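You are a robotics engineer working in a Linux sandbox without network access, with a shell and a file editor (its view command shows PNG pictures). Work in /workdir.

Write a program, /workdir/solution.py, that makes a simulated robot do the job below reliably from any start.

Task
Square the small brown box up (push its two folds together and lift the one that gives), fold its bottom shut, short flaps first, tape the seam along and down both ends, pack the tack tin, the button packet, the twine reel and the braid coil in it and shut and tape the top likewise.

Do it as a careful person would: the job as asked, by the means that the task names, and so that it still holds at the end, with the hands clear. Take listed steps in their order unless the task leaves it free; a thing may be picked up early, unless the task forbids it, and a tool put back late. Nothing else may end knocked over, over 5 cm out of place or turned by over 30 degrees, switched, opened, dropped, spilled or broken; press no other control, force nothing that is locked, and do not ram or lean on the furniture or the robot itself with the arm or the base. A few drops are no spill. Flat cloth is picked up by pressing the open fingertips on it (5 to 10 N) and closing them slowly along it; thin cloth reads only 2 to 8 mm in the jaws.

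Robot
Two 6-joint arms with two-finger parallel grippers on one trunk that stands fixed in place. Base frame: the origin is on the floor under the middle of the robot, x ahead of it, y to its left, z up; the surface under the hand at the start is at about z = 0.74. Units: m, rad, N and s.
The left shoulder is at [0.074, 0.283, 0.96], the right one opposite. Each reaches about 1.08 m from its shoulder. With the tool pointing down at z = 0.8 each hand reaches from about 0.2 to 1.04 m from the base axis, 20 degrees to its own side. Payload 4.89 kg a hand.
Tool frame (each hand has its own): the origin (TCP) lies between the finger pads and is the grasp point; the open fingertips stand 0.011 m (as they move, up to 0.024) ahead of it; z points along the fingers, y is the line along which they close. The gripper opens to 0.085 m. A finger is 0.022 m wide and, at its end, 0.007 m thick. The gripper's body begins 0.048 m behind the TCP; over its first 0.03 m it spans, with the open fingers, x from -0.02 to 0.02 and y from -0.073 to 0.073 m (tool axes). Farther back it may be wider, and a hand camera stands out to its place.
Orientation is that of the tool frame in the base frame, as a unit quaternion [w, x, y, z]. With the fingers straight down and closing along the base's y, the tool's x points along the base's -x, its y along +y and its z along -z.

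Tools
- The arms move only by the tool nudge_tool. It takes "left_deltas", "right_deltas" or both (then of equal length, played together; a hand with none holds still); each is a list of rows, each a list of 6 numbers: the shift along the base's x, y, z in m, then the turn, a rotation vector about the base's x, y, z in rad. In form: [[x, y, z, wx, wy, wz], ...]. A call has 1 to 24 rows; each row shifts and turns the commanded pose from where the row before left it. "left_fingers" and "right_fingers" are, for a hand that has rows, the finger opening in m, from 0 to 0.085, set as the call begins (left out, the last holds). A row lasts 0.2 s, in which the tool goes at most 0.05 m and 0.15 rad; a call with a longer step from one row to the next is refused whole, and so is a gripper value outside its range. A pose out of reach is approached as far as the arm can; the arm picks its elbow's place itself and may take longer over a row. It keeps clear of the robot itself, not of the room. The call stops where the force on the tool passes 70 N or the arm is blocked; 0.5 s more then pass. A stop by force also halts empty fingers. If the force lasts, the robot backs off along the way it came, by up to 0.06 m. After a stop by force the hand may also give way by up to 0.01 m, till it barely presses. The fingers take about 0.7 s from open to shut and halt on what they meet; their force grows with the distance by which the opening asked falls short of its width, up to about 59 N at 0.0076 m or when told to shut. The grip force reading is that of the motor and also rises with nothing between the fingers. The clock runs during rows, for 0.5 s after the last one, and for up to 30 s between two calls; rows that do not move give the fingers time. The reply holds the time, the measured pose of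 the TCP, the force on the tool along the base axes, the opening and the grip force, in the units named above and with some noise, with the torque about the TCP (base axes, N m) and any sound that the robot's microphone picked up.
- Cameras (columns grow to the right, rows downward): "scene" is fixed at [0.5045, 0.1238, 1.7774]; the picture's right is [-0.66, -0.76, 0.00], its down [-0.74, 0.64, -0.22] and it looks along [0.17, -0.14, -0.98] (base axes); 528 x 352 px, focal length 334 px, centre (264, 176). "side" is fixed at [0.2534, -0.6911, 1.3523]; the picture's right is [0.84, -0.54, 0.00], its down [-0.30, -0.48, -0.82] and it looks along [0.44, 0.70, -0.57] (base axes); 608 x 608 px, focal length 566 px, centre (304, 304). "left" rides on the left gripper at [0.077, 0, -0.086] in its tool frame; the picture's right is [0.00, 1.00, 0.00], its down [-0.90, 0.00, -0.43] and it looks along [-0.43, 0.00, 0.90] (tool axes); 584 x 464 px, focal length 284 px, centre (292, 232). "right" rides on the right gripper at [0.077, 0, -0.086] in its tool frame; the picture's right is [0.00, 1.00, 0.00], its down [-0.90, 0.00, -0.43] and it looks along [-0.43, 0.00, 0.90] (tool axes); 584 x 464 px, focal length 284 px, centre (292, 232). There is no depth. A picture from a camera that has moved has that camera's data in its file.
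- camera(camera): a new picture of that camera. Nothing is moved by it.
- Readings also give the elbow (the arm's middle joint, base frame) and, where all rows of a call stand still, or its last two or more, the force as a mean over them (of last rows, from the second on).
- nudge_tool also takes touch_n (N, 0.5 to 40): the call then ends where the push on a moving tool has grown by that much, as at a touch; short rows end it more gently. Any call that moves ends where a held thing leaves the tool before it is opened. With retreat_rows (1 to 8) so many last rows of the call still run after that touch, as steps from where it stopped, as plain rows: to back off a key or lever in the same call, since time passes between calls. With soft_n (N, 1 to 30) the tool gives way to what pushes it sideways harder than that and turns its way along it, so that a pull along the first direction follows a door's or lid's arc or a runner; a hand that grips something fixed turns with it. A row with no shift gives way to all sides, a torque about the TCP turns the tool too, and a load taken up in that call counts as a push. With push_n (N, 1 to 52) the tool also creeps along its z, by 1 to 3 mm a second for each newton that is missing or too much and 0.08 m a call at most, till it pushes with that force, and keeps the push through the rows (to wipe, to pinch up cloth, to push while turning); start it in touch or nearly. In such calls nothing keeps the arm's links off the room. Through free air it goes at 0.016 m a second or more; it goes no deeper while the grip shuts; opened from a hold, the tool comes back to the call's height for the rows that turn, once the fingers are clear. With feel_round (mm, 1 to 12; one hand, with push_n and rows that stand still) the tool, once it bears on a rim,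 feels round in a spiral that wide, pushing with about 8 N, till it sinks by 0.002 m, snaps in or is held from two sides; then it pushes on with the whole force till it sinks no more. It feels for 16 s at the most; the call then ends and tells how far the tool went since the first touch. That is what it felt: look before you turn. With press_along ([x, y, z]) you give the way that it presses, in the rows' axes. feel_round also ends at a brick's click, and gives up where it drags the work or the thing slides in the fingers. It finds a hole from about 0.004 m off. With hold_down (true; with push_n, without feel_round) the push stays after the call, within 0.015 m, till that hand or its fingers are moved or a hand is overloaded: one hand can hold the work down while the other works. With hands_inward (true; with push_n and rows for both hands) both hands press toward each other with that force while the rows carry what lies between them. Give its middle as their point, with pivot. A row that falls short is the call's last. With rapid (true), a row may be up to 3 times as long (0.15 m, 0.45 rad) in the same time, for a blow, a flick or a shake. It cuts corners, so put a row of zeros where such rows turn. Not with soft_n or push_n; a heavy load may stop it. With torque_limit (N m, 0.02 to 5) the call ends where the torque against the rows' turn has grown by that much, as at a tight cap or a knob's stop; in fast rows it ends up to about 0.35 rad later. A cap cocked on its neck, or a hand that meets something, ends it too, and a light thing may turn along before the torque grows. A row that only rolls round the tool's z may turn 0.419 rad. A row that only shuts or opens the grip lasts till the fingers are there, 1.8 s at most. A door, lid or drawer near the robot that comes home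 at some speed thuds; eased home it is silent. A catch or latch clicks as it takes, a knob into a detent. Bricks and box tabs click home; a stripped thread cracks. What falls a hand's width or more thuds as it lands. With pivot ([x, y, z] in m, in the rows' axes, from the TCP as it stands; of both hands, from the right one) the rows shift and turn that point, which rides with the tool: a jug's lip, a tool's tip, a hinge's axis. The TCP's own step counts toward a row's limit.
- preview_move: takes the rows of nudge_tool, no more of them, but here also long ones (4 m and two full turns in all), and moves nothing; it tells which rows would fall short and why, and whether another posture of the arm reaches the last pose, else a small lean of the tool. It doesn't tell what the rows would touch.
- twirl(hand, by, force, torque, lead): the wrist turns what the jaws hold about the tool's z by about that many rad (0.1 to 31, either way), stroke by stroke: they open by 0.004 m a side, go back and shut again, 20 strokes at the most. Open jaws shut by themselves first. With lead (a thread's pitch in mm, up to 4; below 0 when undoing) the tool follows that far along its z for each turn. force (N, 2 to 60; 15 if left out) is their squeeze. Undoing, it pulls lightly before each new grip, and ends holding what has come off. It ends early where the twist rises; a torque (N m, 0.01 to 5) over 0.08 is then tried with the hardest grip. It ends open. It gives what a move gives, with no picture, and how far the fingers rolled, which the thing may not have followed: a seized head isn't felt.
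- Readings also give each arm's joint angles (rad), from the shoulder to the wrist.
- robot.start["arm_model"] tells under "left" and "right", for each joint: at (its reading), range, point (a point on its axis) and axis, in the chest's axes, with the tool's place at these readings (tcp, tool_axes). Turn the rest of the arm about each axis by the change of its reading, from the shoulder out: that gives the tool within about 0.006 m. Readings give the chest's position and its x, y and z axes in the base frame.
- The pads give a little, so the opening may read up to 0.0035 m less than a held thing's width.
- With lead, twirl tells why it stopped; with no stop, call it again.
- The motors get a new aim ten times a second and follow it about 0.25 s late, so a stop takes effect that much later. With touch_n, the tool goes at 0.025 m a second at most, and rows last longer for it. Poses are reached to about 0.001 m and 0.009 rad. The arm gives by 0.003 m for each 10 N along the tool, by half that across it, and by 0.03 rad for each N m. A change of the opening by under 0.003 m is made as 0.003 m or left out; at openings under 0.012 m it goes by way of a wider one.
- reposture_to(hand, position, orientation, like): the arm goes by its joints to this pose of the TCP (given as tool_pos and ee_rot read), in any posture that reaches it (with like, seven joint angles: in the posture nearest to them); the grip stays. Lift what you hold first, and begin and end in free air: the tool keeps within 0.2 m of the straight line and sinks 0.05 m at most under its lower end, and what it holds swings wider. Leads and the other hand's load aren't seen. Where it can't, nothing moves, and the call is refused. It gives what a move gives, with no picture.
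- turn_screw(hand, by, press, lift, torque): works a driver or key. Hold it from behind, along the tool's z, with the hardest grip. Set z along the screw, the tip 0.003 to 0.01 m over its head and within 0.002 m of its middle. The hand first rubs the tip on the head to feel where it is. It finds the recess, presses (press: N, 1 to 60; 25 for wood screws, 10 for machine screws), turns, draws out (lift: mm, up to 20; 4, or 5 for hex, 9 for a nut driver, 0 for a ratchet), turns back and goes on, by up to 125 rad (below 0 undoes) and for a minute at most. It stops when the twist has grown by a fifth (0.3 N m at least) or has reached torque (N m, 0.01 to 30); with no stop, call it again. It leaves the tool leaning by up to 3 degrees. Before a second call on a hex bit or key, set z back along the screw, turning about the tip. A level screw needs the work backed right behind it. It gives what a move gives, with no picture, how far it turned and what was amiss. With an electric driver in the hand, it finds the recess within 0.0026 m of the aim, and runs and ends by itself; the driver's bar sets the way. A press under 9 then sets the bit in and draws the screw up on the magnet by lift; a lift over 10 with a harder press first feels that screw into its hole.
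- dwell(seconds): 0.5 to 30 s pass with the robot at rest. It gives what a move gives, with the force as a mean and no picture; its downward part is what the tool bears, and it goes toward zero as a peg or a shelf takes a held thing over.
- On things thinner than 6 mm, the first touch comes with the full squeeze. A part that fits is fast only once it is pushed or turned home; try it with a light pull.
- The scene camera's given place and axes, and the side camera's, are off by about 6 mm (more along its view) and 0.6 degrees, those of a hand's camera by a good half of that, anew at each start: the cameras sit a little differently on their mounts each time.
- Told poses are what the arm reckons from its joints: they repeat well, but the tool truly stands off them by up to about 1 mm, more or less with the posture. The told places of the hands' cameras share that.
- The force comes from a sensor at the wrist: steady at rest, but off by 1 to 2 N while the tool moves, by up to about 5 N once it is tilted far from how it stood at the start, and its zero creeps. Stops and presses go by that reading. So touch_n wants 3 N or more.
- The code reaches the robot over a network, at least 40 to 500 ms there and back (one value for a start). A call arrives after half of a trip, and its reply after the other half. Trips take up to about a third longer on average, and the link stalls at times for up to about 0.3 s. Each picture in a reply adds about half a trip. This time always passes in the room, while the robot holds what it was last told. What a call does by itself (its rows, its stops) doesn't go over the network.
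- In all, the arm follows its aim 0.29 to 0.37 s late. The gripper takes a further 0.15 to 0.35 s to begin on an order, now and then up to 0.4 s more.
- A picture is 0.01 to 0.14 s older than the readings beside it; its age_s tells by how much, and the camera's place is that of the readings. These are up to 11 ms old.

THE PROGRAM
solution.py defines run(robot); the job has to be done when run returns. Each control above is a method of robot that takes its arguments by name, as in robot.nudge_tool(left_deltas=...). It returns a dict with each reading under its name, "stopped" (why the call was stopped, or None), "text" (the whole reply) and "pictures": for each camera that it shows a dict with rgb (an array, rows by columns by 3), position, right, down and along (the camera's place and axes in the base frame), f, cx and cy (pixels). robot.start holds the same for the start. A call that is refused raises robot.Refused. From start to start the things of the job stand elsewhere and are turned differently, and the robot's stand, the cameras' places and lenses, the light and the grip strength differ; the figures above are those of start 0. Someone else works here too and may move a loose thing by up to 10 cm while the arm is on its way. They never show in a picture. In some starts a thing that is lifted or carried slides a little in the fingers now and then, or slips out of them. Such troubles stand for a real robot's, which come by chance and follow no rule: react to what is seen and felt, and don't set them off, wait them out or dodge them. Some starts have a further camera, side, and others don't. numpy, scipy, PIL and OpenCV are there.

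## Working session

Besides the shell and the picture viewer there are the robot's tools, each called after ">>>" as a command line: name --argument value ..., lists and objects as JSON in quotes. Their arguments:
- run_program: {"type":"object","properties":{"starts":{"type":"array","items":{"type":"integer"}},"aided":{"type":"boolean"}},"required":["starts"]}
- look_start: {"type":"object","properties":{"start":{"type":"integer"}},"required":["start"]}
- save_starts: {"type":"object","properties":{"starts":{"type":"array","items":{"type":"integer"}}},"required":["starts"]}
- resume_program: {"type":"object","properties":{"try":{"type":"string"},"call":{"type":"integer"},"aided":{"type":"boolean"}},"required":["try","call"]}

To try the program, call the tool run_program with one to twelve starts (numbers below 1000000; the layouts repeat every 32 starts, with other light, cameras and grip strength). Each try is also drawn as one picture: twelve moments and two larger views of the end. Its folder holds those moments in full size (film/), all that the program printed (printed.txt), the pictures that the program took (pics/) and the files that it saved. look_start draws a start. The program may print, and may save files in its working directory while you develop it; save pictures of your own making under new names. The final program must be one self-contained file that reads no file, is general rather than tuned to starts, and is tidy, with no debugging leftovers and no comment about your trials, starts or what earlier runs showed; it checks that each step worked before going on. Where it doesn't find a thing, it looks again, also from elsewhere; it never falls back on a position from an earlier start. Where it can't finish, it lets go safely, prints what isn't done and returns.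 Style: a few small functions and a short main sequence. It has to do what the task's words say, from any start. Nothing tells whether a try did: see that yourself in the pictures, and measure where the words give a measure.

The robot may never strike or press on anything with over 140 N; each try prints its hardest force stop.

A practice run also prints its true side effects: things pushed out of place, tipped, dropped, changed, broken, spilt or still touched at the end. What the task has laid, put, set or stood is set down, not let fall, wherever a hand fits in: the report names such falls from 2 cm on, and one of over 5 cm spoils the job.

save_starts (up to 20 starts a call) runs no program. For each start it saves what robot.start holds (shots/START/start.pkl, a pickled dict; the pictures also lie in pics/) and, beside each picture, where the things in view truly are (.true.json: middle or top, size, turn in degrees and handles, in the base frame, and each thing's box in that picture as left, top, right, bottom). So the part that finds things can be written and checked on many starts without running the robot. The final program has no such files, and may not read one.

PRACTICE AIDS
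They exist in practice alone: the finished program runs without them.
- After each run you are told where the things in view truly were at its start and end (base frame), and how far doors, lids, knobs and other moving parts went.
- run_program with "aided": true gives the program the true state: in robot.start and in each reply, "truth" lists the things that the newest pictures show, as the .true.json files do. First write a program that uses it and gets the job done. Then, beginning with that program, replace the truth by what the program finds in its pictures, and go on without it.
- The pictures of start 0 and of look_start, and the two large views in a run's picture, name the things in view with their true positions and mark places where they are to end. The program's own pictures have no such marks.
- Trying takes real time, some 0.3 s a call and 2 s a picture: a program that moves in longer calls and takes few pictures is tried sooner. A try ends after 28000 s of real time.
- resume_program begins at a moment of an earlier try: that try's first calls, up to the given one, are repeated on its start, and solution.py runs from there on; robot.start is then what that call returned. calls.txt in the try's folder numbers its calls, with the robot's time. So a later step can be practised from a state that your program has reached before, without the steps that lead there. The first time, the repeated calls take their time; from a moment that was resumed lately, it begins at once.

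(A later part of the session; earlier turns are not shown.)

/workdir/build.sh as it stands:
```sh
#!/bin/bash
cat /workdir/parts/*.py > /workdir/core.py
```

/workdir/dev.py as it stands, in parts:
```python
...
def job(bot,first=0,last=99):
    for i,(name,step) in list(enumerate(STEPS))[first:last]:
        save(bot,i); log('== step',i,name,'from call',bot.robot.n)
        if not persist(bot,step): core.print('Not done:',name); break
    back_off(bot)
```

```bash
cd /workdir; cat parts/1_base.py parts/2_vision.py
```

```text
"""Square a flat carton, shut and tape its bottom, pack four things, shut and tape its top.

Angles are in degrees.  A place on the table is (x, y, yaw); a hand's pose is (position, axes).
"""
import itertools
from collections import namedtuple
from functools import partial

import cv2
import numpy as np
from scipy.spatial.transform import Rotation

X, Y, Z = np.eye(3)
DOWN = np.diag([-1.0, 1.0, -1.0])
SIDE = {'left': 1, 'right': -1}
CAMERA = np.array([0.077, 0, -0.086])  # in the tool frame
BOARD_TOP = 0.746

# The carton's inner size, its flaps and the thickness of its card.
LENGTH, WIDTH, WALL, FLAP, CARD = 0.2, 0.14, 0.096, 0.07, 0.004

# The carton lying on a wall, open toward the robot: that wall's place, the angle of the side walls,
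# the widths of that wall and of the side walls, and how far the carton reaches beyond its middle.
Lying = namedtuple('Lying', 'place angle under side far', defaults=(1.2, LENGTH, WIDTH, WALL / 2 + FLAP))

# The standing carton: its place (x across it, y along it), the height of its walls' upper edge
# and the angles of its short and long upper flaps (0 upright, 90 shut).
Box = namedtuple('Box', 'place rim short long')


class Failed(Exception):
    """A step could not be done."""


# ---------------------------------------------------------------- geometry

def sin(a):
    return np.sin(np.radians(a))


def cos(a):
    return np.cos(np.radians(a))


def heading(a):
    return np.array([cos(a), sin(a), 0.0])


def bearing(v):
    return np.degrees(np.arctan2(v[1], v[0]))


def apart(a, b):
    return np.hypot(a[0] - b[0], a[1] - b[1])


def turn(axis, a):
    return Rotation.from_rotvec(np.radians(a) * axis).as_matrix()


def at(place, x=0.0, y=0.0, z=0.0):
    """A point given in the axes of a place on the board."""
    return np.array([place[0], place[1], BOARD_TOP]) + turn(Z, place[2]) @ (x, y, z)


def aim(azimuth, pitch, roll=0):
    """Axes of a hand that points to the azimuth, pitched down; at roll 0 its camera trails."""
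    return turn(Z, azimuth) @ turn(Y, pitch - 90) @ DOWN @ turn(Z, roll)


def shifted(pose, by):
    return pose[0] + by, pose[1]


def fingertips(point, axes, opening, *normals):
    """Pose in which the fingertips just touch the planes through the point with these normals."""
    ahead = np.interp(opening, [0.024, 0.05, 0.068, 0.085], [0.0235, 0.021, 0.017, 0.011])
    half = (0.011, opening / 2 + 0.007)
    return point - ahead * axes[:, 2] + sum(n * (np.abs(n @ axes[:, :2]) @ half) for n in normals), axes


def shoulder(hand):
    return np.array([0.06, 0.42 * SIDE[hand], 0.96])


def wrist_angles(hand, pose):
    """Azimuth of the arm's plane, then the pitch, swing and roll of the tool against that plane (rad)."""
    wrist = pose[0] - 0.242 * pose[1][:, 2] - shoulder(hand)
    plane = np.arctan2(wrist[1], wrist[0]) + SIDE[hand] * np.arcsin(0.134 / np.hypot(*wrist[:2]))
    return np.r_[plane, Rotation.from_matrix(turn(Z, -np.degrees(plane)) @ pose[1] @ DOWN).as_euler('YXZ')]


def reaches(hand, pose):
    """Whether the arm takes this pose with some room left at the elbow and the wrist."""
    plane, pitch, swing, roll = np.degrees(wrist_angles(hand, pose))
    joint = pose[0] - 0.242 * pose[1][:, 2] - 0.1 * (cos(pitch) * heading(plane) - sin(pitch) * Z) - shoulder(hand)
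    return np.hypot(joint @ heading(plane), joint[2]) < 0.807 and abs(swing) < 60 and abs(roll) < 168


def between(hand, start, end, count):
    """Poses from start to end, turning as the wrist does, so that no joint runs into its limit."""
    angles = np.linspace(wrist_angles(hand, start), wrist_angles(hand, end), count + 1)[1:]
    axes = (Rotation.from_euler('z', angles[:, :1]) * Rotation.from_euler('YXZ', angles[:, 1:])).as_matrix() @ DOWN
    return list(zip(np.linspace(start[0], end[0], count + 1)[1:], axes))


def rows(poses):
    """The steps from each pose to the next, as nudge_tool takes them."""
    return np.array([np.r_[b[0] - a[0], Rotation.from_matrix(b[1] @ a[1].T).as_rotvec()]
                     for a, b in zip(poses, poses[1:])])


# ---------------------------------------------------------------- moving

class Bot:
    """The robot, with the last aim of each hand and what is known of its cameras and of the things."""

    def __init__(self, robot):
        self.robot, self.reply = robot, robot.start
        self.aimed = {hand: self.pose(hand) for hand in SIDE}
        self.holding = set()
        self.heard = ''
        self.mount = {hand: np.zeros(3) for hand in SIDE}
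        self.board = np.array([0.8, -0.2, 0.0])
        self.box = None
        self.loose = {}  # last seen places of the tape gun and of the things yet to be packed
        self.gun_home = None  # where the tape gun goes back to, while it is in use

    def pose(self, hand):
        w, x, y, z = self.reply[hand + '_ee_rot']
        return np.array(self.reply[hand + '_tool_pos']), Rotation.from_quat([x, y, z, w]).as_matrix()

    def force(self, hand):
        return np.array(self.reply[hand + '_contact_force'])

    def track(self, paths, step, spin):
        """The paths, leg by leg in step with each other, cut into poses one row apart."""
        track = {hand: [self.aimed[hand]] for hand in paths}
        for ends in zip(*paths.values()):
            count, excess = 0, 2
            while excess > 1:
                count = max(count + 1, int(count * excess))
                legs = {hand: between(hand, track[hand][-1], end, count) for hand, end in zip(paths, ends)}
                steps = np.vstack([rows(track[hand][-1:] + legs[hand]) for hand in paths]).reshape(-1, 2, 3)
                excess = (np.linalg.norm(steps, axis=2) / (step, np.radians(spin))).max()
            for hand in paths:
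                track[hand] += legs[hand]
        return {hand: poses[1:] for hand, poses in track.items()}

    def follow(self, paths, openings, step=0.04, spin=8, rest=0, **options):
        """Take the hands along their paths; tells whether a touch ended the move."""
        track = {hand: poses + poses[-1:] * rest for hand, poses in self.track(paths, step, spin).items()}
        fingers = {hand + '_fingers': width for hand, width in openings.items() if width is not None}
        while all(track.values()):
            deltas = {hand + '_deltas': rows([self.aimed[hand]] + track[hand][:24]).tolist() for hand in track}
            self.reply = self.robot.nudge_tool(**deltas, **fingers, **options)
            self.heard += self.reply.get('heard') or ''
            stop = self.reply['stopped'] or next((key for key in self.reply if 'out of reach' in key), None)
            fingers = {}
            if not stop:
                self.aimed.update({hand: poses[:24][-1] for hand, poses in track.items()})
                track = {hand: poses[24:] for hand, poses in track.items()}
                continue
            self.aimed.update({hand: self.pose(hand) for hand in track})
            if 'force on the tool changed' in stop:
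                return True
            if 'left the tool' not in stop:
                raise Failed(stop)
            if self.holding & set(track):
                self.holding -= set(track)
                raise Failed('it slipped out of the fingers')
            done = np.argmin(sum(np.array([np.linalg.norm(p - self.aimed[hand][0]) for p, _ in track[hand][:24]])
                                 for hand in track))
            track = {hand: poses[done:] for hand, poses in track.items()}
        return False

    def move(self, hand, *path, opening=None, **options):
        return self.follow({hand: path}, {hand: opening}, **options)

    def move_both(self, *path, openings=(None, None), **options):
        """Each point of the path is a pair: the left hand's pose and the right hand's."""
        return self.follow(dict(zip(SIDE, zip(*path))), dict(zip(SIDE, openings)), **options)

    def feel(self, hand, pose, force=4):
        """Go slowly toward the pose; tells whether the hand met something."""
        return self.move(hand, pose, step=0.005, touch_n=force)

    def press(self, hand, force):
        """Bear down from where the hand is and stay so."""
        self.move(hand, self.aimed[hand], rest=8, push_n=force, press_along=[0, 0, -1], hold_down=True)
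        self.aimed[hand] = self.pose(hand)

    def leave(self, hand, by):
        """Come away from a press, which has shifted the arm's own aim, and take up that aim again."""
        self.move(hand, shifted(self.aimed[hand], by), step=0.015, rest=2)
        self.aimed[hand] = self.pose(hand)

    def grip(self, hand, opening):
        self.move(hand, self.aimed[hand], opening=opening, rest=5)
        self.holding.add(hand)

    def release(self, hand, opening):
        self.holding.discard(hand)
        self.move(hand, self.aimed[hand], opening=opening, rest=4)

    def wait(self, seconds):
        self.reply = self.robot.dwell(seconds=seconds)

    def raised(self, hand, height):
        """The hand's aim, lifted to at least this height over the board."""
        return shifted(self.aimed[hand], Z * max(0, BOARD_TOP + height - self.aimed[hand][0][2]))

    def park(self, hand):
        self.move(hand, (shoulder(hand) + (0.46, 0.02 * SIDE[hand], 0.15), DOWN))


# ---------------------------------------------------------------- seeing

# Colours relative to the green board: log red/green, log blue/green, log brightness.
TONES = {
    'board': [(0, 0, 0), (0.02, 0.02, -0.7), (0.08, 0.05, 0.5)],
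    'table': [(0.15, 0.26, 0.05), (0.13, 0.24, -0.6)],
    'floor': [(0.35, -0.02, -1.1)],
    'yellow': [(0.2, -0.25, 0.8)],
    'card': [(0.38, -0.2, 0.4), (0.38, -0.2, -0.2), (0.38, -0.2, -0.8), (0.5, -0.35, -0.4)],
    'red': [(1.1, 0.1, -0.6), (0.7, 0.15, 0)],
    'orange': [(0.58, -0.7, -0.2)],
    'blue': [(-0.3, 0.55, -0.4), (-0.05, 0.45, 0.1), (-0.15, 0.4, -1)],
    'white': [(0.17, 0.13, 0.9), (0.17, 0.13, 0.2)],
    'black': [(0.15, 0.13, -0.7), (0.14, 0.11, -1.4)],
}

# What to look for: its convex bodies as a function of its parameters, its colours, the step
# in which to search each parameter, and the least contrast (0 to 1) with its surroundings.
Shape = namedtuple('Shape', 'name model colours step least')


def silhouette(pic, bodies):
    mask = np.zeros(pic['rgb'].shape[:2], np.float32)
    axes = np.column_stack([pic['right'], pic['down'], pic['along']])
    for body in bodies:
        q = (body - pic['position']) @ axes
        pixels = pic['f'] * q[:, :2] / np.maximum(q[:, 2:], 0.05) + (pic['cx'] - 0.5, pic['cy'] - 0.5)
        cv2.fillConvexPoly(mask, cv2.convexHull(np.int32(pixels * 16)), 1, cv2.LINE_8, 4)
    return mask


def picture(bot, camera):
    """A new picture, without the fingers, and for each named colour how much each pixel looks like it."""
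    pic = dict(bot.robot.camera(camera=camera)['pictures'][camera], board=bot.board)
    if camera in SIDE:
        pic.update(rgb=pic['rgb'][:275], position=pic['position'] + bot.aimed[camera][1] @ bot.mount[camera])
    rgb = cv2.GaussianBlur(pic['rgb'].astype(np.float32), (0, 0), 0.8)
    tone = np.log(rgb + 4) @ np.float32([[1, 0, 0], [-1, -1, 1], [0, 1, 0]])
    on_board = tone[silhouette(pic, BOARD.model(*bot.board)) > 0]
    if len(on_board) < 500:
        on_board = tone.reshape(-1, 3)
    warmth = on_board[:, 0] + on_board[:, 1]
    tone -= np.median(on_board[warmth < np.percentile(warmth, 15) + 0.1], axis=0)
    near = {name: sum((np.square((tone - np.float32(t)) * np.float32([1, 1, 0.2])).sum(2) + 0.002) ** -3 for t in tones)
            for name, tones in TONES.items()}
    total = sum(near.values())
    return dict(pic, shares={name: share / total for name, share in near.items()})


def middle_of(bodies):
    return (np.vstack(bodies).min(0) + np.vstack(bodies).max(0)) / 2


def fit(pic, shape, guess, spread, hidden=()):
    """Parameters, within spread of the guess, at which the shape best covers the pixels of its colours.

    The shape may swell or shrink a little, and isn't sought where the hidden bodies show.
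    Gives None where it doesn't stand out.
    """
    like = sum(pic['shares'][colour] * part for colour, part in shape.colours.items()) * (1 - silhouette(pic, hidden))
    weight = (like - 0.5 * cv2.GaussianBlur(like, (0, 0), 12) - 0.25).astype(np.float32).ravel()

    def mask(p):
        bodies = shape.model(*p[:-1])
        middle, swell = middle_of(bodies), np.clip(p[-1], -0.07, 0.05)
        return silhouette(pic, [body + swell * (body - middle) for body in bodies])

    def score(p):
        on_table = np.all(np.abs(p[:2] - pic['board'][:2]) < (0.23, 0.58))
        return mask(p).ravel() @ weight if on_table else -np.inf

    grid = [np.arange(-round(s / d), round(s / d) + 1) * d if s else [0] for s, d in zip(spread, shape.step)]
    best = max((np.r_[np.add(guess, offset), 0] for offset in itertools.product(*grid)), key=score)
    moves = np.array([m for m in itertools.product((0, -1, 1), repeat=len(best)) if np.count_nonzero(m) < 3])
    for scale in 0.5 ** np.arange(1, 7):
        for _ in range(6):
            last, best = best, max(best + scale * moves * np.r_[shape.step, 0.05], key=score)
            if (best == last).all():
                break
    inside = mask(best)
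    around = cv2.dilate(inside, np.ones((13, 13))) - inside
    contrast = like[inside > 0].mean() - like[around > 0].mean() if min(inside.sum(), around.sum()) > 100 else 0
    return best[:-1] if contrast > shape.least else None


def look(bot, hand, target, swing, elevation, distance, roll=0):
    """A picture of the target from the hand's camera, swung round from the side of the shoulder."""
    for pitch in range(elevation, 30, -4):
        sight = aim(bearing(target - shoulder(hand)) + swing, pitch, roll)
        axes = sight @ turn(Y, 10)
        pose = target - distance * sight[:, 2] - axes @ CAMERA, axes
        if reaches(hand, pose):
            break
    bot.move(hand, pose, rest=1)
    return picture(bot, hand)


def find(bot, hand, shape, guess, spread, hidden=()):
    """Parameters of a shape near the guess; looks from other sides while it doesn't show clearly."""
    for swing, elevation in ((0, 58), (-25, 68), (25, 50)):
        found, around = guess, spread
        for _ in range(2):
            pic = look(bot, hand, middle_of(shape.model(*found)), swing, elevation, 0.45)
            last, found = found, fit(pic, shape, found, around, hidden)
            if found is None:
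                break
            if apart(found, last) < 0.05:
                return found
            around = np.minimum(spread, shape.step)
    raise Failed(f'the {shape.name} is not to be seen')


def find_again(bot, hand, shape, place, hidden=()):
    """The place of a shape as the hand sees it from just above, before it closes in."""
    found = fit(picture(bot, hand), shape, place, (0.02, 0.02, 0), hidden)
    if found is None or apart(found, place) > 0.025:
        raise Failed(f'the {shape.name} is no longer where it was seen')
    return found


def block(xs, ys, zs):
    return np.array(list(itertools.product(xs, ys, zs)))


def drum(x, y, radius, zs):
    return np.array([[x + radius * cos(a), y + radius * sin(a), z] for a in range(0, 360, 20) for z in zs])


def placed(bodies, x, y, yaw):
    axes = np.array([heading(yaw), heading(yaw + 90), Z])
    return [body @ axes + (x, y, BOARD_TOP) for body in bodies]


BOARD = Shape('board', partial(placed, [block((-0.18, 0.18), (-0.44, 0.44), (0,))]), {'board': 1, 'card': 0.5},
              (0.04, 0.04, 4), 0.3)


def lying_bodies(box):
    half = box.under / 2 + CARD * sin(box.angle) / 2
    wall = block((-WALL / 2 - FLAP, box.far), (-half, half), (0, CARD))
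    upper = wall + (0, -box.side * cos(box.angle), box.side * sin(box.angle) + CARD)
    return placed([np.vstack([wall, upper])], *box.place)


def standing_bodies(box):
    across, along = WIDTH / 2 + CARD, LENGTH / 2 + CARD
    short = block((CARD / 2 - WIDTH / 2, WIDTH / 2 - CARD / 2), (-CARD / 2, CARD / 2), (0, FLAP))
    long = block((-CARD / 2, CARD / 2), (-LENGTH / 2, LENGTH / 2), (0, FLAP))
    bodies = [np.vstack([block((-x, x), (-y, y), (0, box.rim)) for x, y in ((across, LENGTH / 2), (WIDTH / 2, along))])]
    for s in (-1, 1):
        bodies.append(short @ turn(X, -s * box.short) + (0, s * (along - CARD / 2), box.rim - CARD))
        bodies.append(long @ turn(Y, s * box.long) + (s * (across - CARD / 2), 0, box.rim))
    return placed(bodies, *box.place)


FLAT = Shape('flat box', lambda *place: lying_bodies(Lying(place)), {'card': 1}, (0.03, 0.03, 10), 0.7)


def see_box(bot, turned=20, **expected):
    """Look where the box is, and at what angle its side walls or its long flaps stand."""
    box = bot.box = bot.box._replace(**expected)
    bodies, free = (standing_bodies, 'long') if isinstance(box, Box) else (lying_bodies, 'angle')

    def posed(x, y, yaw, angle):
        return box._replace(place=np.array([x, y, yaw]), **{free: angle})

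    flat = free == 'angle' and box.angle < 10
    shape = Shape('box', lambda *p: bodies(posed(*p)), {'card': 1}, (0.03, 0.03, 10, 0 if flat else 12), 0.62)
    bot.box = posed(*find(bot, 'right', shape, (*box.place, getattr(box, free)), (0.12, 0.12, turned, 0)))
    return bot.box


def survey(bot):
    """Find the board and the flat box, and from the box how far each hand's camera is off."""
    def sure(shape, found):
        if found is None:
            raise Failed(f'the {shape.name} is not to be seen')
        return found

    def view(hand, roll):
        pic = look(bot, hand, at(flat, y=-WIDTH / 2), 0, 60, 0.49, roll)
        return sure(FLAT, fit(pic, FLAT, flat, (0.03, 0.03, 0)))

    def correct(hand, seen):
        error = bot.aimed[hand][1].T @ (at(flat, y=-WIDTH / 2) - at(seen, y=-WIDTH / 2))
        ray = turn(Y, -10) @ Z
        if np.linalg.norm(error) > 0.018:
            raise Failed('the flat box does not lie still')
        bot.mount[hand] += error - ray * (error @ ray)

    bot.park('left')
    bot.board = sure(BOARD, fit(picture(bot, 'scene'), BOARD, bot.board, (0.16, 0.28, 0)))
    flat = find(bot, 'right', FLAT, bot.board + (0, WIDTH / 2, 0), (0.12, 0.12, 20))
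    views = [view('right', roll) for roll in (90, -90)]
    flat = np.mean(views, axis=0)
    correct('right', views[1])
    bot.board = sure(BOARD, fit(look(bot, 'right', at(bot.board), -10, 65, 0.52), BOARD, bot.board, (0.04, 0.04, 0)))
    bot.park('right')
    correct('left', view('left', 0))
    bot.park('left')
    bot.box = Lying(flat)
```

```bash
cd /workdir; cat parts/3_square.py parts/4_shut.py
```

```text
# ---------------------------------------------------------------- squaring and turning the box

def work_place(bot, left_of_middle):
    """Where both arms get at the standing box: near the board's front edge, turned for taping."""
    return np.array([max(bot.board[0] - 0.075, 0.68), min(bot.board[1] + left_of_middle, -0.2), 60])


def slide_flat(bot):
    """Slide the flat box to where the fingers have room at both folds."""
    goal = np.array([np.clip(0.77, bot.board[0] - 0.05, bot.board[0] + 0.04), bot.board[1] - 0.035])
    flat = bot.box.place
    middle = at(flat, y=-WIDTH / 2)
    if apart(middle, goal) < 0.015:
        return
    shift = np.r_[goal - middle[:2], 0]
    pose = fingertips(middle + 0.01 * Z, aim(flat[2], 90), 0.085)
    bot.move('right', shifted(pose, 0.1 * Z), shifted(pose, 0.02 * Z), opening=0.085)
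    bot.feel('right', shifted(pose, -0.012 * Z))
    if bot.aimed['right'][0][2] < pose[0][2] - 0.006:
        raise Failed('the flat box is not under the fingers')
    bot.press('right', 7)
    bot.move('right', shifted(bot.aimed['right'], shift - 0.002 * Z), step=0.01)
    bot.leave('right', 0.05 * Z)
    if apart(at(see_box(bot, place=flat + shift).place, y=-WIDTH / 2), goal) > 0.015:
        raise Failed('the flat box is not where it was slid to')


def right_fold(flat, angle):
    """The fold that rises as the side walls turn up to the angle."""
    return at(flat, 0, -LENGTH / 2 - WIDTH * cos(angle) - CARD * sin(angle),
              0.0015 + WIDTH * sin(angle) - CARD / 2 * (1 - cos(angle)))


def left_stop(flat, squeeze, gap=0.001, swing=0):
    """The left fingers, reaching forward, with their side against the fold that stays down."""
    return fingertips(at(flat, 0, LENGTH / 2 - squeeze, gap), aim(flat[2] + swing, 50, 90), 0, heading(flat[2] + 90), Z)


def lift_fold(bot):
    """Push the two folds together and lift the right one till the walls stand upright."""
    def paddle(angle, squeeze):
        axes = turn(Z, flat[2]) @ turn(X, np.interp(angle, [20, 50], [-10, 0])) @ aim(0, 90, -90)
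        pose = fingertips(right_fold(flat, angle) + squeeze * heading(flat[2] + 90), axes, 0.05)
        return shifted(pose, 0.011 * axes[:, 0])

    def pair(angle):
        squeeze = np.interp(angle, [8, 20, 35, 50], [0.018, 0.011, 0.005, 0.002])
        gap = np.interp(angle, [20, 35], [-0.0012, 0.001])
        return left_stop(flat, squeeze - CARD * sin(angle), gap), paddle(angle, squeeze)

    if bot.box.angle > 10:
        return
    slide_flat(bot)
    flat = bot.box.place
    beside = left_stop(flat, -0.008), paddle(0, -0.008)
    bot.move_both(*[[shifted(p, h * Z) for p in beside] for h in (0.12, 0.03)], openings=(0, 0.05))
    if bot.move_both(beside, step=0.005, touch_n=6):
        raise Failed('something lies under the fingers beside the folds')
    bot.move_both((left_stop(flat, -0.007, -0.0012), beside[1]), pair(0), step=0.005, rest=1)
    if max(np.linalg.norm(bot.force(hand)) for hand in SIDE) < 20:
        bot.move_both(beside, step=0.005)
        raise Failed('the folds are not between the fingers')
    bot.move_both(*[pair(a) for a in range(2, 36, 3)], rest=1)
    if np.linalg.norm(bot.force('right')) > 18:
        bot.move_both(*[pair(a) for a in range(30, -1, -3)], beside, step=0.008)
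        raise Failed('the fold does not give')
    aside = -0.035 * heading(flat[2] + 90)
    bot.move_both(*[[shifted(p, aside * k) for p in pair(35 + 15 * k)] for k in np.linspace(0.2, 1, 5)])
    flat = flat + aside
    bot.box = Lying(flat, 36)
    bot.move('left', *[left_stop(flat, -0.003, swing=swing) for swing in (-20, -40, -62)], spin=5)
    bot.move('right', *[paddle(a, 0.002) for a in np.linspace(56, 92, 7)], rest=2)
    bot.move('right', *[paddle(a, 0) for a in np.linspace(84, 30, 8)], paddle(30, -0.03))


def square_up(bot):
    """Hook the lifted fold and bend the walls well past square, so that they spring back to square."""
    def hook(angle, outward=0.0):
        axes = turn(Z, flat[2]) @ turn(X, 25) @ DOWN
        tip = right_fold(flat, angle) + (0.005 - outward) * heading(flat[2] + 90) - 0.013 * Z
        return tip - axes @ (0, -0.0425, 0.011), axes

    def past(angle):
        return shifted(top, WIDTH * (-cos(angle) * heading(flat[2] + 90) + (sin(angle) - 1) * Z))

    lift_fold(bot)
    flat, start = bot.box.place, bot.box.angle - 4
    if start > 74:
        return
    stop = left_stop(flat, -0.003, swing=-62)
    if apart(bot.aimed['left'][0], stop[0]) > 0.01:
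        bot.move('left', shifted(stop, (0, 0.02, 0.12)), shifted(stop, (0, 0.01, 0.01)), opening=0)
        bot.feel('left', stop)
    bot.move('right', shifted(hook(start, 0.025), 0.06 * Z), hook(start, 0.015), opening=0.085)
    bot.move('right', *[hook(a) for a in np.linspace(start, 90, 10)])
    bot.move('right', shifted(hook(90, 0.006), -0.014 * Z), step=0.005)
    bot.press('right', 9)
    if bot.force('right')[2] < 4:
        raise Failed('the lifted fold is not under the hand')
    away = shifted(bot.aimed['left'], 0.025 * heading(flat[2] + 90) + 0.05 * Z)
    bot.move('left', away, shifted(away, (-0.1, 0.1, 0.17)))
    top = shifted(bot.aimed['right'], -0.002 * Z)
    bot.move('right', *[past(a) for a in np.linspace(93, 130, 12)], rest=1)
    bot.wait(6)
    bot.move('right', *[shifted(past(a), 0.004 * Z) for a in np.linspace(124, 94, 6)],
             shifted(past(94), (0, -0.03, 0.03)))
    bot.leave('right', (-0.05, -0.02, 0.09))
    bot.park('left')
    if abs(see_box(bot, place=flat + (0, 0.02, 0), angle=87).angle - 90) > 12:
        raise Failed('the box does not stay square')


def stand_up(bot, left_of_middle):
    """Pinch the upper flap of the lying box, swing the box upright and set it down at the work place."""
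    def carried(tilt, place, gap):
        axes = turn(Z, place[2]) @ turn(Y, tilt)
        return at(place, z=gap + box.far * sin(tilt) + middle[2] * cos(tilt)) + axes @ grasp, axes @ aim(0, 0, -90)

    def swing(*parts):
        path = [carried(10 + 80 * k, tipped + (upright - tipped) * k, 0.012) for k in parts]
        bot.move('right', *path, step=0.02, spin=5)

    box = bot.box
    if isinstance(box, Box):
        return
    middle = np.array([0, -box.side * cos(box.angle) / 2, box.side * sin(box.angle) / 2 + CARD])
    grasp = middle + (0.03 - WALL / 2 - FLAP, 0, -CARD / 2)
    quarter = np.array([0, 0, 90 * (box.under == WIDTH)])
    goal = work_place(bot, left_of_middle) - quarter
    start = np.r_[at(box.place, y=middle[1])[:2], box.place[2]]
    tipped = np.r_[at(start, x=box.far * (1 - cos(10)) + middle[2] * sin(10))[:2], start[2]]
    upright = np.r_[goal[0], start[1:]]
    pinch = at(box.place, *(middle + grasp)), aim(start[2], 10, -90)
    before = shifted(pinch, -0.06 * pinch[1][:, 2])
    bot.move('right', shifted(before, (-0.02, 0, 0.08)), before, opening=0.045)
    if bot.feel('right', pinch, 5):
        raise Failed('the fingers met the edge of the flap')
    bot.move('right', carried(10, tipped, 0), opening=0, step=0.012, rest=3)
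    if bot.reply['right_grip_width'] < 0.0015:
        raise Failed('the flap is not in the fingers')
    bot.holding.add('right')
    swing(*np.linspace(0.1, 0.6, 6))
    bot.box = Box(upright + quarter, box.far + WALL / 2 + 0.001, 0, 0)
    swing(0.7, 0.8, 0.9, 1)
    bot.move('right', *[carried(90, upright + (goal - upright) * k, 0.015) for k in np.linspace(0.2, 1, 5)],
             step=0.015, spin=5)
    bot.feel('right', carried(90, goal, -0.004))
    bot.release('right', 0.03)
    bot.move('right', shifted(bot.aimed['right'], 0.055 * Z))
    see_box(bot, place=goal + quarter)


def slide_box(bot, left_of_middle):
    """Draw the open box by a short flap to the work place, unless it stands there."""
    def pinch(place):
        return at(place, 0, -(LENGTH + CARD) / 2, box.rim + FLAP - 0.025), aim(place[2], 90)

    def astray():
        return apart(bot.box.place, goal) > 0.025 or abs(bot.box.place[2] - goal[2]) > 8

    box, goal = bot.box, work_place(bot, left_of_middle)
    if not astray():
        return
    bot.move('right', shifted(pinch(box.place), 0.06 * Z), opening=0.04)
    if bot.feel('right', pinch(box.place)):
        raise Failed('the fingers met the edge of the flap')
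    bot.grip('right', 0)
    if bot.reply['right_grip_width'] < 0.0015:
        raise Failed('the flap is not in the fingers')
    bot.move('right', *map(pinch, np.linspace(box.place, goal, 5)[1:]), step=0.008, spin=2)
    bot.release('right', 0.04)
    bot.move('right', shifted(pinch(goal), 0.07 * Z))
    see_box(bot, place=goal)
    if astray():
        raise Failed('the box is not where it was drawn to')


def lay_on_end(bot):
    """Clamp the box between both hands and lay it on its end, with its taped side away from the robot."""
    def clamp(place, height, tilt, gap):
        frame = turn(Z, place[2] - 90) @ turn(Y, tilt)
        return [fingertips(at(place, side * (WIDTH / 2 + CARD + gap), 0, height),
                           frame @ turn(Y, 20) @ turn(Z, -40 * side) @ aim(0, 0, 90 * side), 0.05,
                           side * heading(place[2])) for side in SIDE.values()]

    def tip(*parts):
        heights = [0.015 + max(low * cos(90 * k) + high * sin(90 * k), low) for k in parts]
        bot.move_both(*[clamp(box.place + (end - box.place) * min(1, 2 * k), height, 90 * k, -0.004)
                        for k, height in zip(parts, heights)], step=0.012, spin=4)

    box = bot.box
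    if isinstance(box, Lying):
        return
    low, high = box.rim - WALL / 2, LENGTH / 2 + CARD
    end = np.array([work_place(bot, 0)[0] - 0.015, box.place[1], 95])
    bot.move_both([shifted(p, 0.14 * Z) for p in clamp(box.place, low, 0, 0.03)], openings=(0.05, 0.05))
    if bot.move_both(clamp(box.place, low, 0, 0.02), touch_n=6):
        raise Failed('the fingers met the box from above')
    bot.move_both(clamp(box.place, low, 0, -0.004), step=0.005, rest=2)
    if min(side * bot.force(hand) @ heading(box.place[2]) for hand, side in SIDE.items()) < 3:
        raise Failed('the box is not between the hands')
    tip(*np.linspace(0, 0.45, 8))
    bot.box = Lying(end - (0, 0, 90), 90, WIDTH, LENGTH, WALL / 2 + CARD / 2)
    tip(*np.linspace(0.52, 1, 8))
    bot.move_both(clamp(end, high, 90, -0.004), step=0.006, rest=1)
    bot.move_both(clamp(end, high, 90, 0.015), step=0.006)
    bot.move_both([shifted(p, (-0.1, 0, 0.13)) for p in clamp(end, high, 50, 0.04)])
    bot.park('left')
    see_box(bot)


# ---------------------------------------------------------------- flaps and tape

def on_flaps(box, long, angle, hands, side=1, radius=0.045, along=0.0):
    """Both hands' poses against the outer (side 1) or inner (side -1) faces of a pair of flaps."""
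    poses = []
    for sign, (axes, opening) in zip(SIDE.values(), hands):
        out = sign * heading(box.place[2] + (0 if long else 90))
        hinge = at(box.place, 0, along, box.rim - (0 if long else CARD)) + out * (CARD + (WIDTH if long else LENGTH)) / 2
        face = side * (cos(angle) * out + sin(angle) * Z)
        point = hinge + radius * (cos(angle) * Z - sin(angle) * out) + CARD / 2 * face
        if side * angle < 0 < side:
            point, face = hinge + FLAP * (cos(angle) * Z - sin(angle) * out) + CARD / 2 * out - 0.015 * Z, out
        poses.append(fingertips(point, axes, opening, face))
    return poses


def bend(bot, long, hands, start, end, back, seconds, **where):
    """Bend a pair of flaps from start to end, hold them there and ease them back; tells whether they went."""
    def arc(a, b):
        return [on_flaps(box, long, angle, hands, **where) for angle in np.linspace(a, b, int(abs(b - a) / 9) + 2)]

    def lifted(poses):
        return [(np.r_[p[:2], BOARD_TOP + box.rim + FLAP + 0.033], axes) for p, axes in poses]

    box = bot.box
    path = arc(start, end)
    bot.move_both(lifted(path[0]), openings=[opening for _, opening in hands], rest=2)
    free = [bot.force(hand) for hand in SIDE]
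    if bot.move_both(path[0], step=0.005, touch_n=6):
        raise Failed('the fingers met the edge of a flap')
    jammed = bot.move_both(*path, touch_n=22)
    if jammed:
        reached = np.argmin([np.linalg.norm(left[0] - bot.aimed['left'][0]) for left, _ in path])
        bot.move_both(*path[max(reached - 1, 0)::-1])
    else:
        bot.wait(seconds)
        borne = min(bot.force(hand)[2] - force[2] for hand, force in zip(SIDE, free))
        bot.move_both(*arc(end, back)[1:])
    bot.move_both(lifted(bot.aimed.values()))
    bot.park('left')
    if not jammed and borne < 1.5:
        raise Failed('a flap was not under the fingers')
    return not jammed


def fold_short_flaps(bot):
    """Fold the short flaps flat, then well past flat, so that they spring back to flat."""
    for start, end, back, seconds, rests in ((-12, 90, 40, 0.5, 45), (30, 147, 70, 8, 88)):
        place = bot.box.place
        if bot.box.short >= rests:
            continue
        if not bend(bot, False, [(aim(place[2] - 90, 68), 0.024), (aim(place[2] + 90, 96), 0.024)], start, end, back, seconds):
            raise Failed('the short flaps jam')
        if apart(see_box(bot, short=rests).place, place) > 0.025:
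            bot.box = bot.box._replace(short=rests - 1)
            raise Failed('the box moved under the fingers')


def fold_flaps(bot):
    """Fold the short flaps, then the long ones, which spring half open again."""
    if bot.box.short == 0:
        slide_box(bot, 0.05)
    fold_short_flaps(bot)
    yaw = bot.box.place[2]
    start = min(bot.box.long, 0) - 14
    if not bend(bot, True, [(aim(yaw - 90, 50), 0), (aim(yaw, 55), 0.024)], start, 95, 42, 5, along=0.05):
        bot.box = bot.box._replace(short=75, long=0)
        raise Failed('the long flaps jam on the short ones')
    if see_box(bot, long=52).long < 35:
        raise Failed('the long flaps do not stay folded')


def hold_down(bot, x, y, azimuth, opening):
    """Bear on the top of the box with the left fingertips."""
    box = bot.box
    pose = fingertips(at(box.place, x, y, box.rim + CARD / 2), aim(box.place[2] + azimuth, 50), opening, Z)
    bot.move('left', shifted(pose, 0.07 * Z), opening=opening)
    bot.move('left', shifted(pose, 0.003 * Z), step=0.01)
    bot.press('left', 18)
    if abs(bot.aimed['left'][0][2] - pose[0][2]) > 0.008:
        raise Failed('the long flaps do not go down')


# The tape gun in its own axes: from the middle of its roller, x toward its nose, y toward its blade.
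GUN = Shape('tape gun', partial(placed, [block((-0.294, -0.157), (0.022, 0.044), (0.014, 0.044)),
                                         drum(-0.102, 0.06, 0.0525, (0.005, 0.053))]),
            {'red': 1, 'orange': 1}, (0.02, 0.02, 10), 0.6)
GUN_AXIS = 0.029  # height of the middle plane of the lying gun
GUN_GRASP = np.array([-0.186, 0.033, 0.003]), aim(0, 62, 180)
ROLLER = 0.012


def holding_gun(roller, axes):
    return roller + axes @ GUN_GRASP[0], axes @ GUN_GRASP[1]


def on_gun(place, height=0.0):
    return holding_gun(at(place, z=GUN_AXIS + height), turn(Z, place[2]))


def take_gun(bot):
    guess = bot.loose.get(GUN.name, (*at(bot.board, 0.14, -0.375)[:2], bot.board[2]))
    gun = bot.loose[GUN.name] = find(bot, 'right', GUN, guess, (0.12, 0.12, 30))
    bot.move('right', on_gun(gun, 0.2), shifted(on_gun(gun, 0.1), -0.06 * heading(gun[2])), opening=0.06, rest=1)
    gun = find_again(bot, 'right', GUN, gun)
    bot.move('right', on_gun(gun, 0.05))
    if bot.feel('right', on_gun(gun), 6):
        raise Failed('the fingers met the tape gun from above')
    bot.grip('right', 0)
    if abs(bot.reply['right_grip_width'] - 0.022) > 0.004:
        raise Failed('the handle of the tape gun is not in the fingers')
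    if bot.gun_home is None:
        bot.gun_home = gun
    bot.move('right', on_gun(gun, 0.03), step=0.005)
    bot.move('right', on_gun(gun, 0.2), step=0.015)


def lay_gun(bot):
    gun = bot.loose[GUN.name] = bot.gun_home
    bot.move('right', on_gun(gun, 0.2), on_gun(gun, 0.025), step=0.015, spin=4)
    bot.feel('right', on_gun(gun, -0.01), 6)
    bot.release('right', 0.06)
    bot.gun_home = None
    bot.move('right', on_gun(gun, 0.2))


def run_tape(bot):
    """Roll the tape up one end, along the seam and down the other end, and cut it; tells what is amiss."""
    def roller(y, z, lean):
        nose, blade = -cos(lean) * Z - sin(lean) * along, sin(lean) * Z - cos(lean) * along
        return holding_gun(at(box.place, 0, y, z), np.column_stack([nose, blade, np.cross(nose, blade)]))

    def roller_now():
        position, axes = bot.aimed['right'] = bot.pose('right')
        return (turn(Z, -box.place[2]) @ (position - axes @ GUN_GRASP[1].T @ GUN_GRASP[0] - at(box.place)))[1:]

    def roll(*path, step=0.008, **options):
        bot.move('right', *[roller(*point) for point in path], step=step, spin=4, **options)

    def stick(face, toward, push, *path, step=0.005):
        """Roll along the path, pushing toward the face; the tape rips off its roll as it sticks."""
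        bot.heard = ''
        roll(path[0], rest=6, push_n=push, press_along=list(toward))
        roll(*path[1:], step=step, push_n=push, press_along=list(toward))
        if 'rip' not in bot.heard:
            amiss.append(f'the tape does not stick on the {face}')

    box, amiss = bot.box, []
    along, top, end = heading(box.place[2] + 90), box.rim + CARD / 2, LENGTH / 2 + CARD + ROLLER
    low = top - 0.065
    roll((-end - 0.04, top + 0.03, -10), (-end - 0.025, low, -10), step=0.015)
    if not bot.feel('right', roller(-end + 0.025, low, -10)):
        raise Failed('the tape gun did not meet the box')
    y, _ = roller_now()
    far = y + 2 * end - 0.002
    stick('first end', along, 6, (y + 0.007, low, -10), (y + 0.007, top - 0.002, -10))
    roll((y + 0.008, top + 0.007, -10), (y + 0.012, top + 0.01, -10), step=0.003)
    stick('seam', -Z, 1, (y + 0.022, top + 0.01, -10), (-0.025, top + 0.01, -10), step=0.008)
    y, z = roller_now()
    bot.leave('left', 0.05 * Z)
    hold_down(bot, 0.056, 0.02, -120, 0)
    stick('seam', -Z, 1, (y, z, -10), (0.03, z, 20), (far - 0.02, z, 50), step=0.01)
    _, z = roller_now()
    roll(*[(far - back, z - down, 50) for back, down in ((0.009, 0.002), (0.005, 0.007), (0.002, 0.011))], step=0.004)
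    stick('last end', -along, 7, (far - 0.003, z - 0.018, 50), (far - 0.003, low, 50))
    y, z = roller_now()
    for lean in (44, 38, 32):
        roll((y - 0.001, z, lean))
        if 'snap' in bot.heard:
            break
    else:
        amiss.append('the tape is not cut')
    bot.leave('right', 0.03 * along)
    roll((far + 0.03, top + 0.04, lean), step=0.015)
    bot.leave('left', 0.06 * Z)
    bot.park('left')
    roll((0, top + 0.06, 0), step=0.015)
    return amiss


def tape_seam(bot):
    """Hold the long flaps shut with the left hand and tape the seam with the gun in the right."""
    if bot.box.long < 90:
        hold_down(bot, 0, 0.06, -90, 0.085)
        take_gun(bot)
        amiss = run_tape(bot)
        if amiss:
            raise Failed(', '.join(amiss))
        bot.box = bot.box._replace(long=90)
    elif bot.gun_home is not None:
        take_gun(bot)
    if bot.gun_home is not None:
        lay_gun(bot)
    if see_box(bot).long < 65:
        raise Failed('the tape does not hold the flaps')
```

```bash
cd /workdir; cat parts/5_pack.py parts/6_main.py
```

```text
# ---------------------------------------------------------------- packing

# A thing to pack: its shape, the width that the fingers take, its height, the half of the box
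# that it goes into and the height of what it stands on there.  The two stacks stand side by side
# in the middle of the box, where the folding flaps pass clear of them.
Thing = namedtuple('Thing', 'shape width height half floor')


def round_thing(name, colours, width, height, half, floor):
    model = partial(placed, [drum(0, 0, width / 2, (0, height))])
    return Thing(Shape(name, model, colours, (0.02, 0.02, 0), 0.45), width, height, half, floor)


PACKET = Shape('button packet', partial(placed, [block((-0.0375, 0.0375), (-0.024, 0.024), (0, 0.03))]),
               {'blue': 1, 'white': 0.7}, (0.02, 0.02, 45), 0.45)
THINGS = (round_thing('tack tin', {'black': 1, 'white': 0.9}, 0.055, 0.03, -1, CARD),
          Thing(PACKET, 0.075, 0.03, 1, 2 * CARD),
          round_thing('twine reel', {'card': 1}, 0.054, 0.038, -1, CARD + 0.03),
          round_thing('braid coil', {'red': 1}, 0.056, 0.025, 1, 2 * CARD + 0.03))


def in_the_way(bot, thing):
    """The bodies of the box and of the other things, which are not to be taken for this one."""
    others = [t.shape for t in THINGS if t is not thing and t.shape.name in bot.loose]
    return standing_bodies(bot.box) + [shape.model(*bot.loose[shape.name])[0] for shape in others]


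def see_thing(bot, hand, thing):
    """Look for a thing round its last place or, failing that, all over the board's left half."""
    shape, turned = thing.shape, 2 * thing.shape.step[2]
    known = bot.loose.pop(shape.name, None)
    guess, spread = (bot.board + (0, 0.3, 0), 0.26) if known is None else (known, 0.14)
    bot.loose[shape.name] = find(bot, hand, shape, guess, (spread, spread, turned), in_the_way(bot, thing))


def make_room(bot):
    """Bend the long flaps outward, so that the hand gets into the box, and find the things to pack."""
    if bot.box.long > -35:
        slide_box(bot, -0.03)
        yaw = bot.box.place[2]
        bend(bot, True, [(aim(yaw - 90, 55), 0), (aim(yaw, 72), 0)], 14, -95, -40, 5, side=-1, radius=0.052, along=0.04)
        if see_box(bot, long=-54).long > -35:
            raise Failed('the long flaps do not stay open')
    for thing in sorted(THINGS, key=lambda t: t.shape is not PACKET):
        see_thing(bot, 'right', thing)


def choose_grasp(bot, thing):
    """The hand and pose for a thing: upright with the right hand if it reaches, and clear of the others."""
    def room(pose):
        parts = [pose[0] + 0.05 * side * pose[1][:, 1] for side in (-1, 1)] + [pose[0] - 0.12 * pose[1][:, 2]]
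        return min([0.08] + [apart(part, other) for part in parts for other in others])

    place = bot.loose[thing.shape.name]
    others = [other for other in bot.loose.values() if other is not place]
    azimuths = place[2] + np.array([90, 270]) if thing.shape is PACKET else np.arange(0, 360, 10)
    tip = at(place, z=max(thing.height - 0.017, 0.009))
    ways = [(90, 0), (75, 0.003), (60, 0.005), (50, 0.007), (42, 0.008), (35, 0.008), (35, 0), (35, -0.006)]
    for hand, (pitch, beyond) in [('right', ways[0]), *itertools.product(SIDE, ways)]:
        poses = [fingertips(tip + beyond * heading(a), aim(a, pitch, 180), thing.width, Z) for a in azimuths]
        poses = [pose for pose in poses if reaches(hand, pose) and reaches(hand, over(pose, 0.1))]
        if poses:
            return hand, max(poses, key=lambda pose: room(pose) + 0.005 * pose[1][1, 0])
    raise Failed(f'the {thing.shape.name} is out of reach')


def over(pose, rise):
    """The pose, lifted, and drawn back as it rises if the hand leans or goes high."""
    back = 0.6 * pose[1][:, 2] * (1, 1, 0) + 0.4 * max(0, 1 - 0.1 / rise) * heading(bearing(pose[0]))
    return shifted(pose, rise * (Z - back))


def take(bot, thing):
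    """Pick a thing up; gives the hand and the pose in which it closed on it."""
    name = thing.shape.name
    hand, pose = choose_grasp(bot, thing)
    if hand == 'left':
        bot.park('right')
    bot.move(hand, over(pose, 0.22), over(pose, 0.1), opening=min(thing.width + 0.022, 0.085), rest=1)
    last, bot.loose[name] = bot.loose[name], find_again(bot, hand, thing.shape, bot.loose[name], in_the_way(bot, thing))
    pose = shifted(pose, at(bot.loose[name]) - at(last))
    pose = pose[0], turn(Z, bot.loose[name][2] - last[2]) @ pose[1]
    bot.move(hand, over(pose, 0.04))
    if bot.feel(hand, pose):
        raise Failed(f'the fingers met the {name} from above')
    bot.grip(hand, thing.width - 0.005)
    if bot.reply[hand + '_grip_force'] < 6:
        raise Failed(f'the {name} is not in the fingers')
    bot.move(hand, over(pose, 0.06), step=0.015)
    return hand, pose


def set_down(bot, hand, thing, pose):
    bot.move(hand, shifted(pose, 0.025 * Z), step=0.012)
    if not bot.feel(hand, shifted(pose, -0.045 * Z)):
        raise Failed(f'the {thing.shape.name} found nothing to stand on')
    bot.release(hand, min(thing.width + 0.012, 0.085))


def bring_near(bot, hand, thing, pose):
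    """Put a far thing where the right hand can take it from above."""
    place = bot.loose.pop(thing.shape.name)
    spots = [work_place(bot, -0.03)[:2] + (x, y) for x in (-0.06, 0) for y in (0.28, 0.34)]
    spot = max(spots, key=lambda s: min([0.12] + [apart(s, other) for other in bot.loose.values()]))
    swing = turn(Z, bearing(spot - shoulder(hand)[:2]) - bearing(at(place) - shoulder(hand)))
    goal = at((*spot, 0)) + swing @ (pose[0] - at(place)), swing @ pose[1]
    bot.move(hand, shifted(goal, 0.06 * Z), step=0.025, spin=5)
    set_down(bot, hand, thing, goal)
    bot.loose[thing.shape.name] = np.r_[spot, place[2] + bearing(swing[:, 0])]
    bot.move(hand, over(goal, 0.06), over(goal, 0.22))
    bot.park(hand)


def put_in(bot, thing, pose):
    """Lower a thing into its half of the box, the hand's camera over the other half."""
    box = bot.box
    del bot.loose[thing.shape.name]
    goal = (at(box.place, 0.033 * thing.half, 0, thing.floor + pose[0][2] - BOARD_TOP),
            aim(box.place[2] + 90 - 90 * thing.half, 90))
    above = shifted(goal, Z * (box.rim + FLAP + 0.025 - thing.floor))
    bot.move('right', over(pose, above[0][2] - pose[0][2]), above, step=0.025, spin=6)
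    set_down(bot, 'right', thing, goal)
    bot.move('right', above, step=0.025)


def pack(bot, thing):
    see_thing(bot, 'right', thing)
    hand, pose = take(bot, thing)
    if hand == 'left' or pose[1][2, 2] > -0.99:
        bring_near(bot, hand, thing, pose)
        return pack(bot, thing)
    put_in(bot, thing, pose)
    see_box(bot)


# ---------------------------------------------------------------- the job

def back_off(bot):
    """Set down what is held, and take both hands up and out of the way."""
    for hand in SIDE:
        position, axes = bot.aimed[hand] = bot.pose(hand)
        if hand in bot.holding and bot.gun_home is not None:
            bot.move(hand, shifted((position, axes), 0.1 * Z), step=0.01)
            lay_gun(bot)
        elif hand in bot.holding:
            bot.feel(hand, (np.r_[position[:2], BOARD_TOP + 0.02], axes))
            bot.release(hand, min(bot.reply[hand + '_grip_width'] + 0.025, 0.085))
        if axes[2, 2] > -0.5:
            bot.move(hand, shifted(bot.aimed[hand], -0.07 * axes[:, 2]), opening=0.045, step=0.01)
        bot.leave(hand, over(bot.aimed[hand], max(0.02, BOARD_TOP + 0.29 - position[2]))[0] - bot.aimed[hand][0])
        bot.park(hand)


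def persist(bot, step):
    """Do a step; where it fails, back off, look at the box anew and try again.  Tells whether it got done."""
    for attempt in range(4):
        try:
            if attempt:
                back_off(bot)
            if attempt and bot.box:
                see_box(bot, turned=60)
            step(bot)
            return True
        except (Failed, bot.robot.Refused) as why:
            print('Trouble:', why)
    return False


STEPS = [('find the box', survey),
         ('square the box up', square_up),
         ('stand it bottom up', partial(stand_up, left_of_middle=0.05)),
         ('fold the bottom shut', fold_flaps),
         ('tape the bottom', tape_seam),
         ('lay the box on its end', lay_on_end),
         ('stand it on its bottom', partial(stand_up, left_of_middle=-0.03)),
         ('open the top', make_room),
         *[(f'pack the {thing.shape.name}', partial(pack, thing=thing)) for thing in THINGS],
         ('fold the top shut', fold_flaps),
         ('tape the top', tape_seam)]


def run(robot):
    bot = Bot(robot)
    for done, (_, step) in enumerate(STEPS):
        if not persist(bot, step):
            print('Not done:', '; '.join(name for name, _ in STEPS[done:]))
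            break
    try:
        back_off(bot)
    except (Failed, robot.Refused) as why:
        print('The hands are not clear:', why)
```

```bash
cd /workdir; ./build.sh; cat > solution.py <<'E'
import sys; sys.path.insert(0,'/workdir')
from dev import *
@guarded
def run(bot): job(bot)
E
nproc; free -g
```

```text
2
               total        used        free      shared  buff/cache   available
Mem:               3           0           3           0           0           3
Swap:              0           0           0
```

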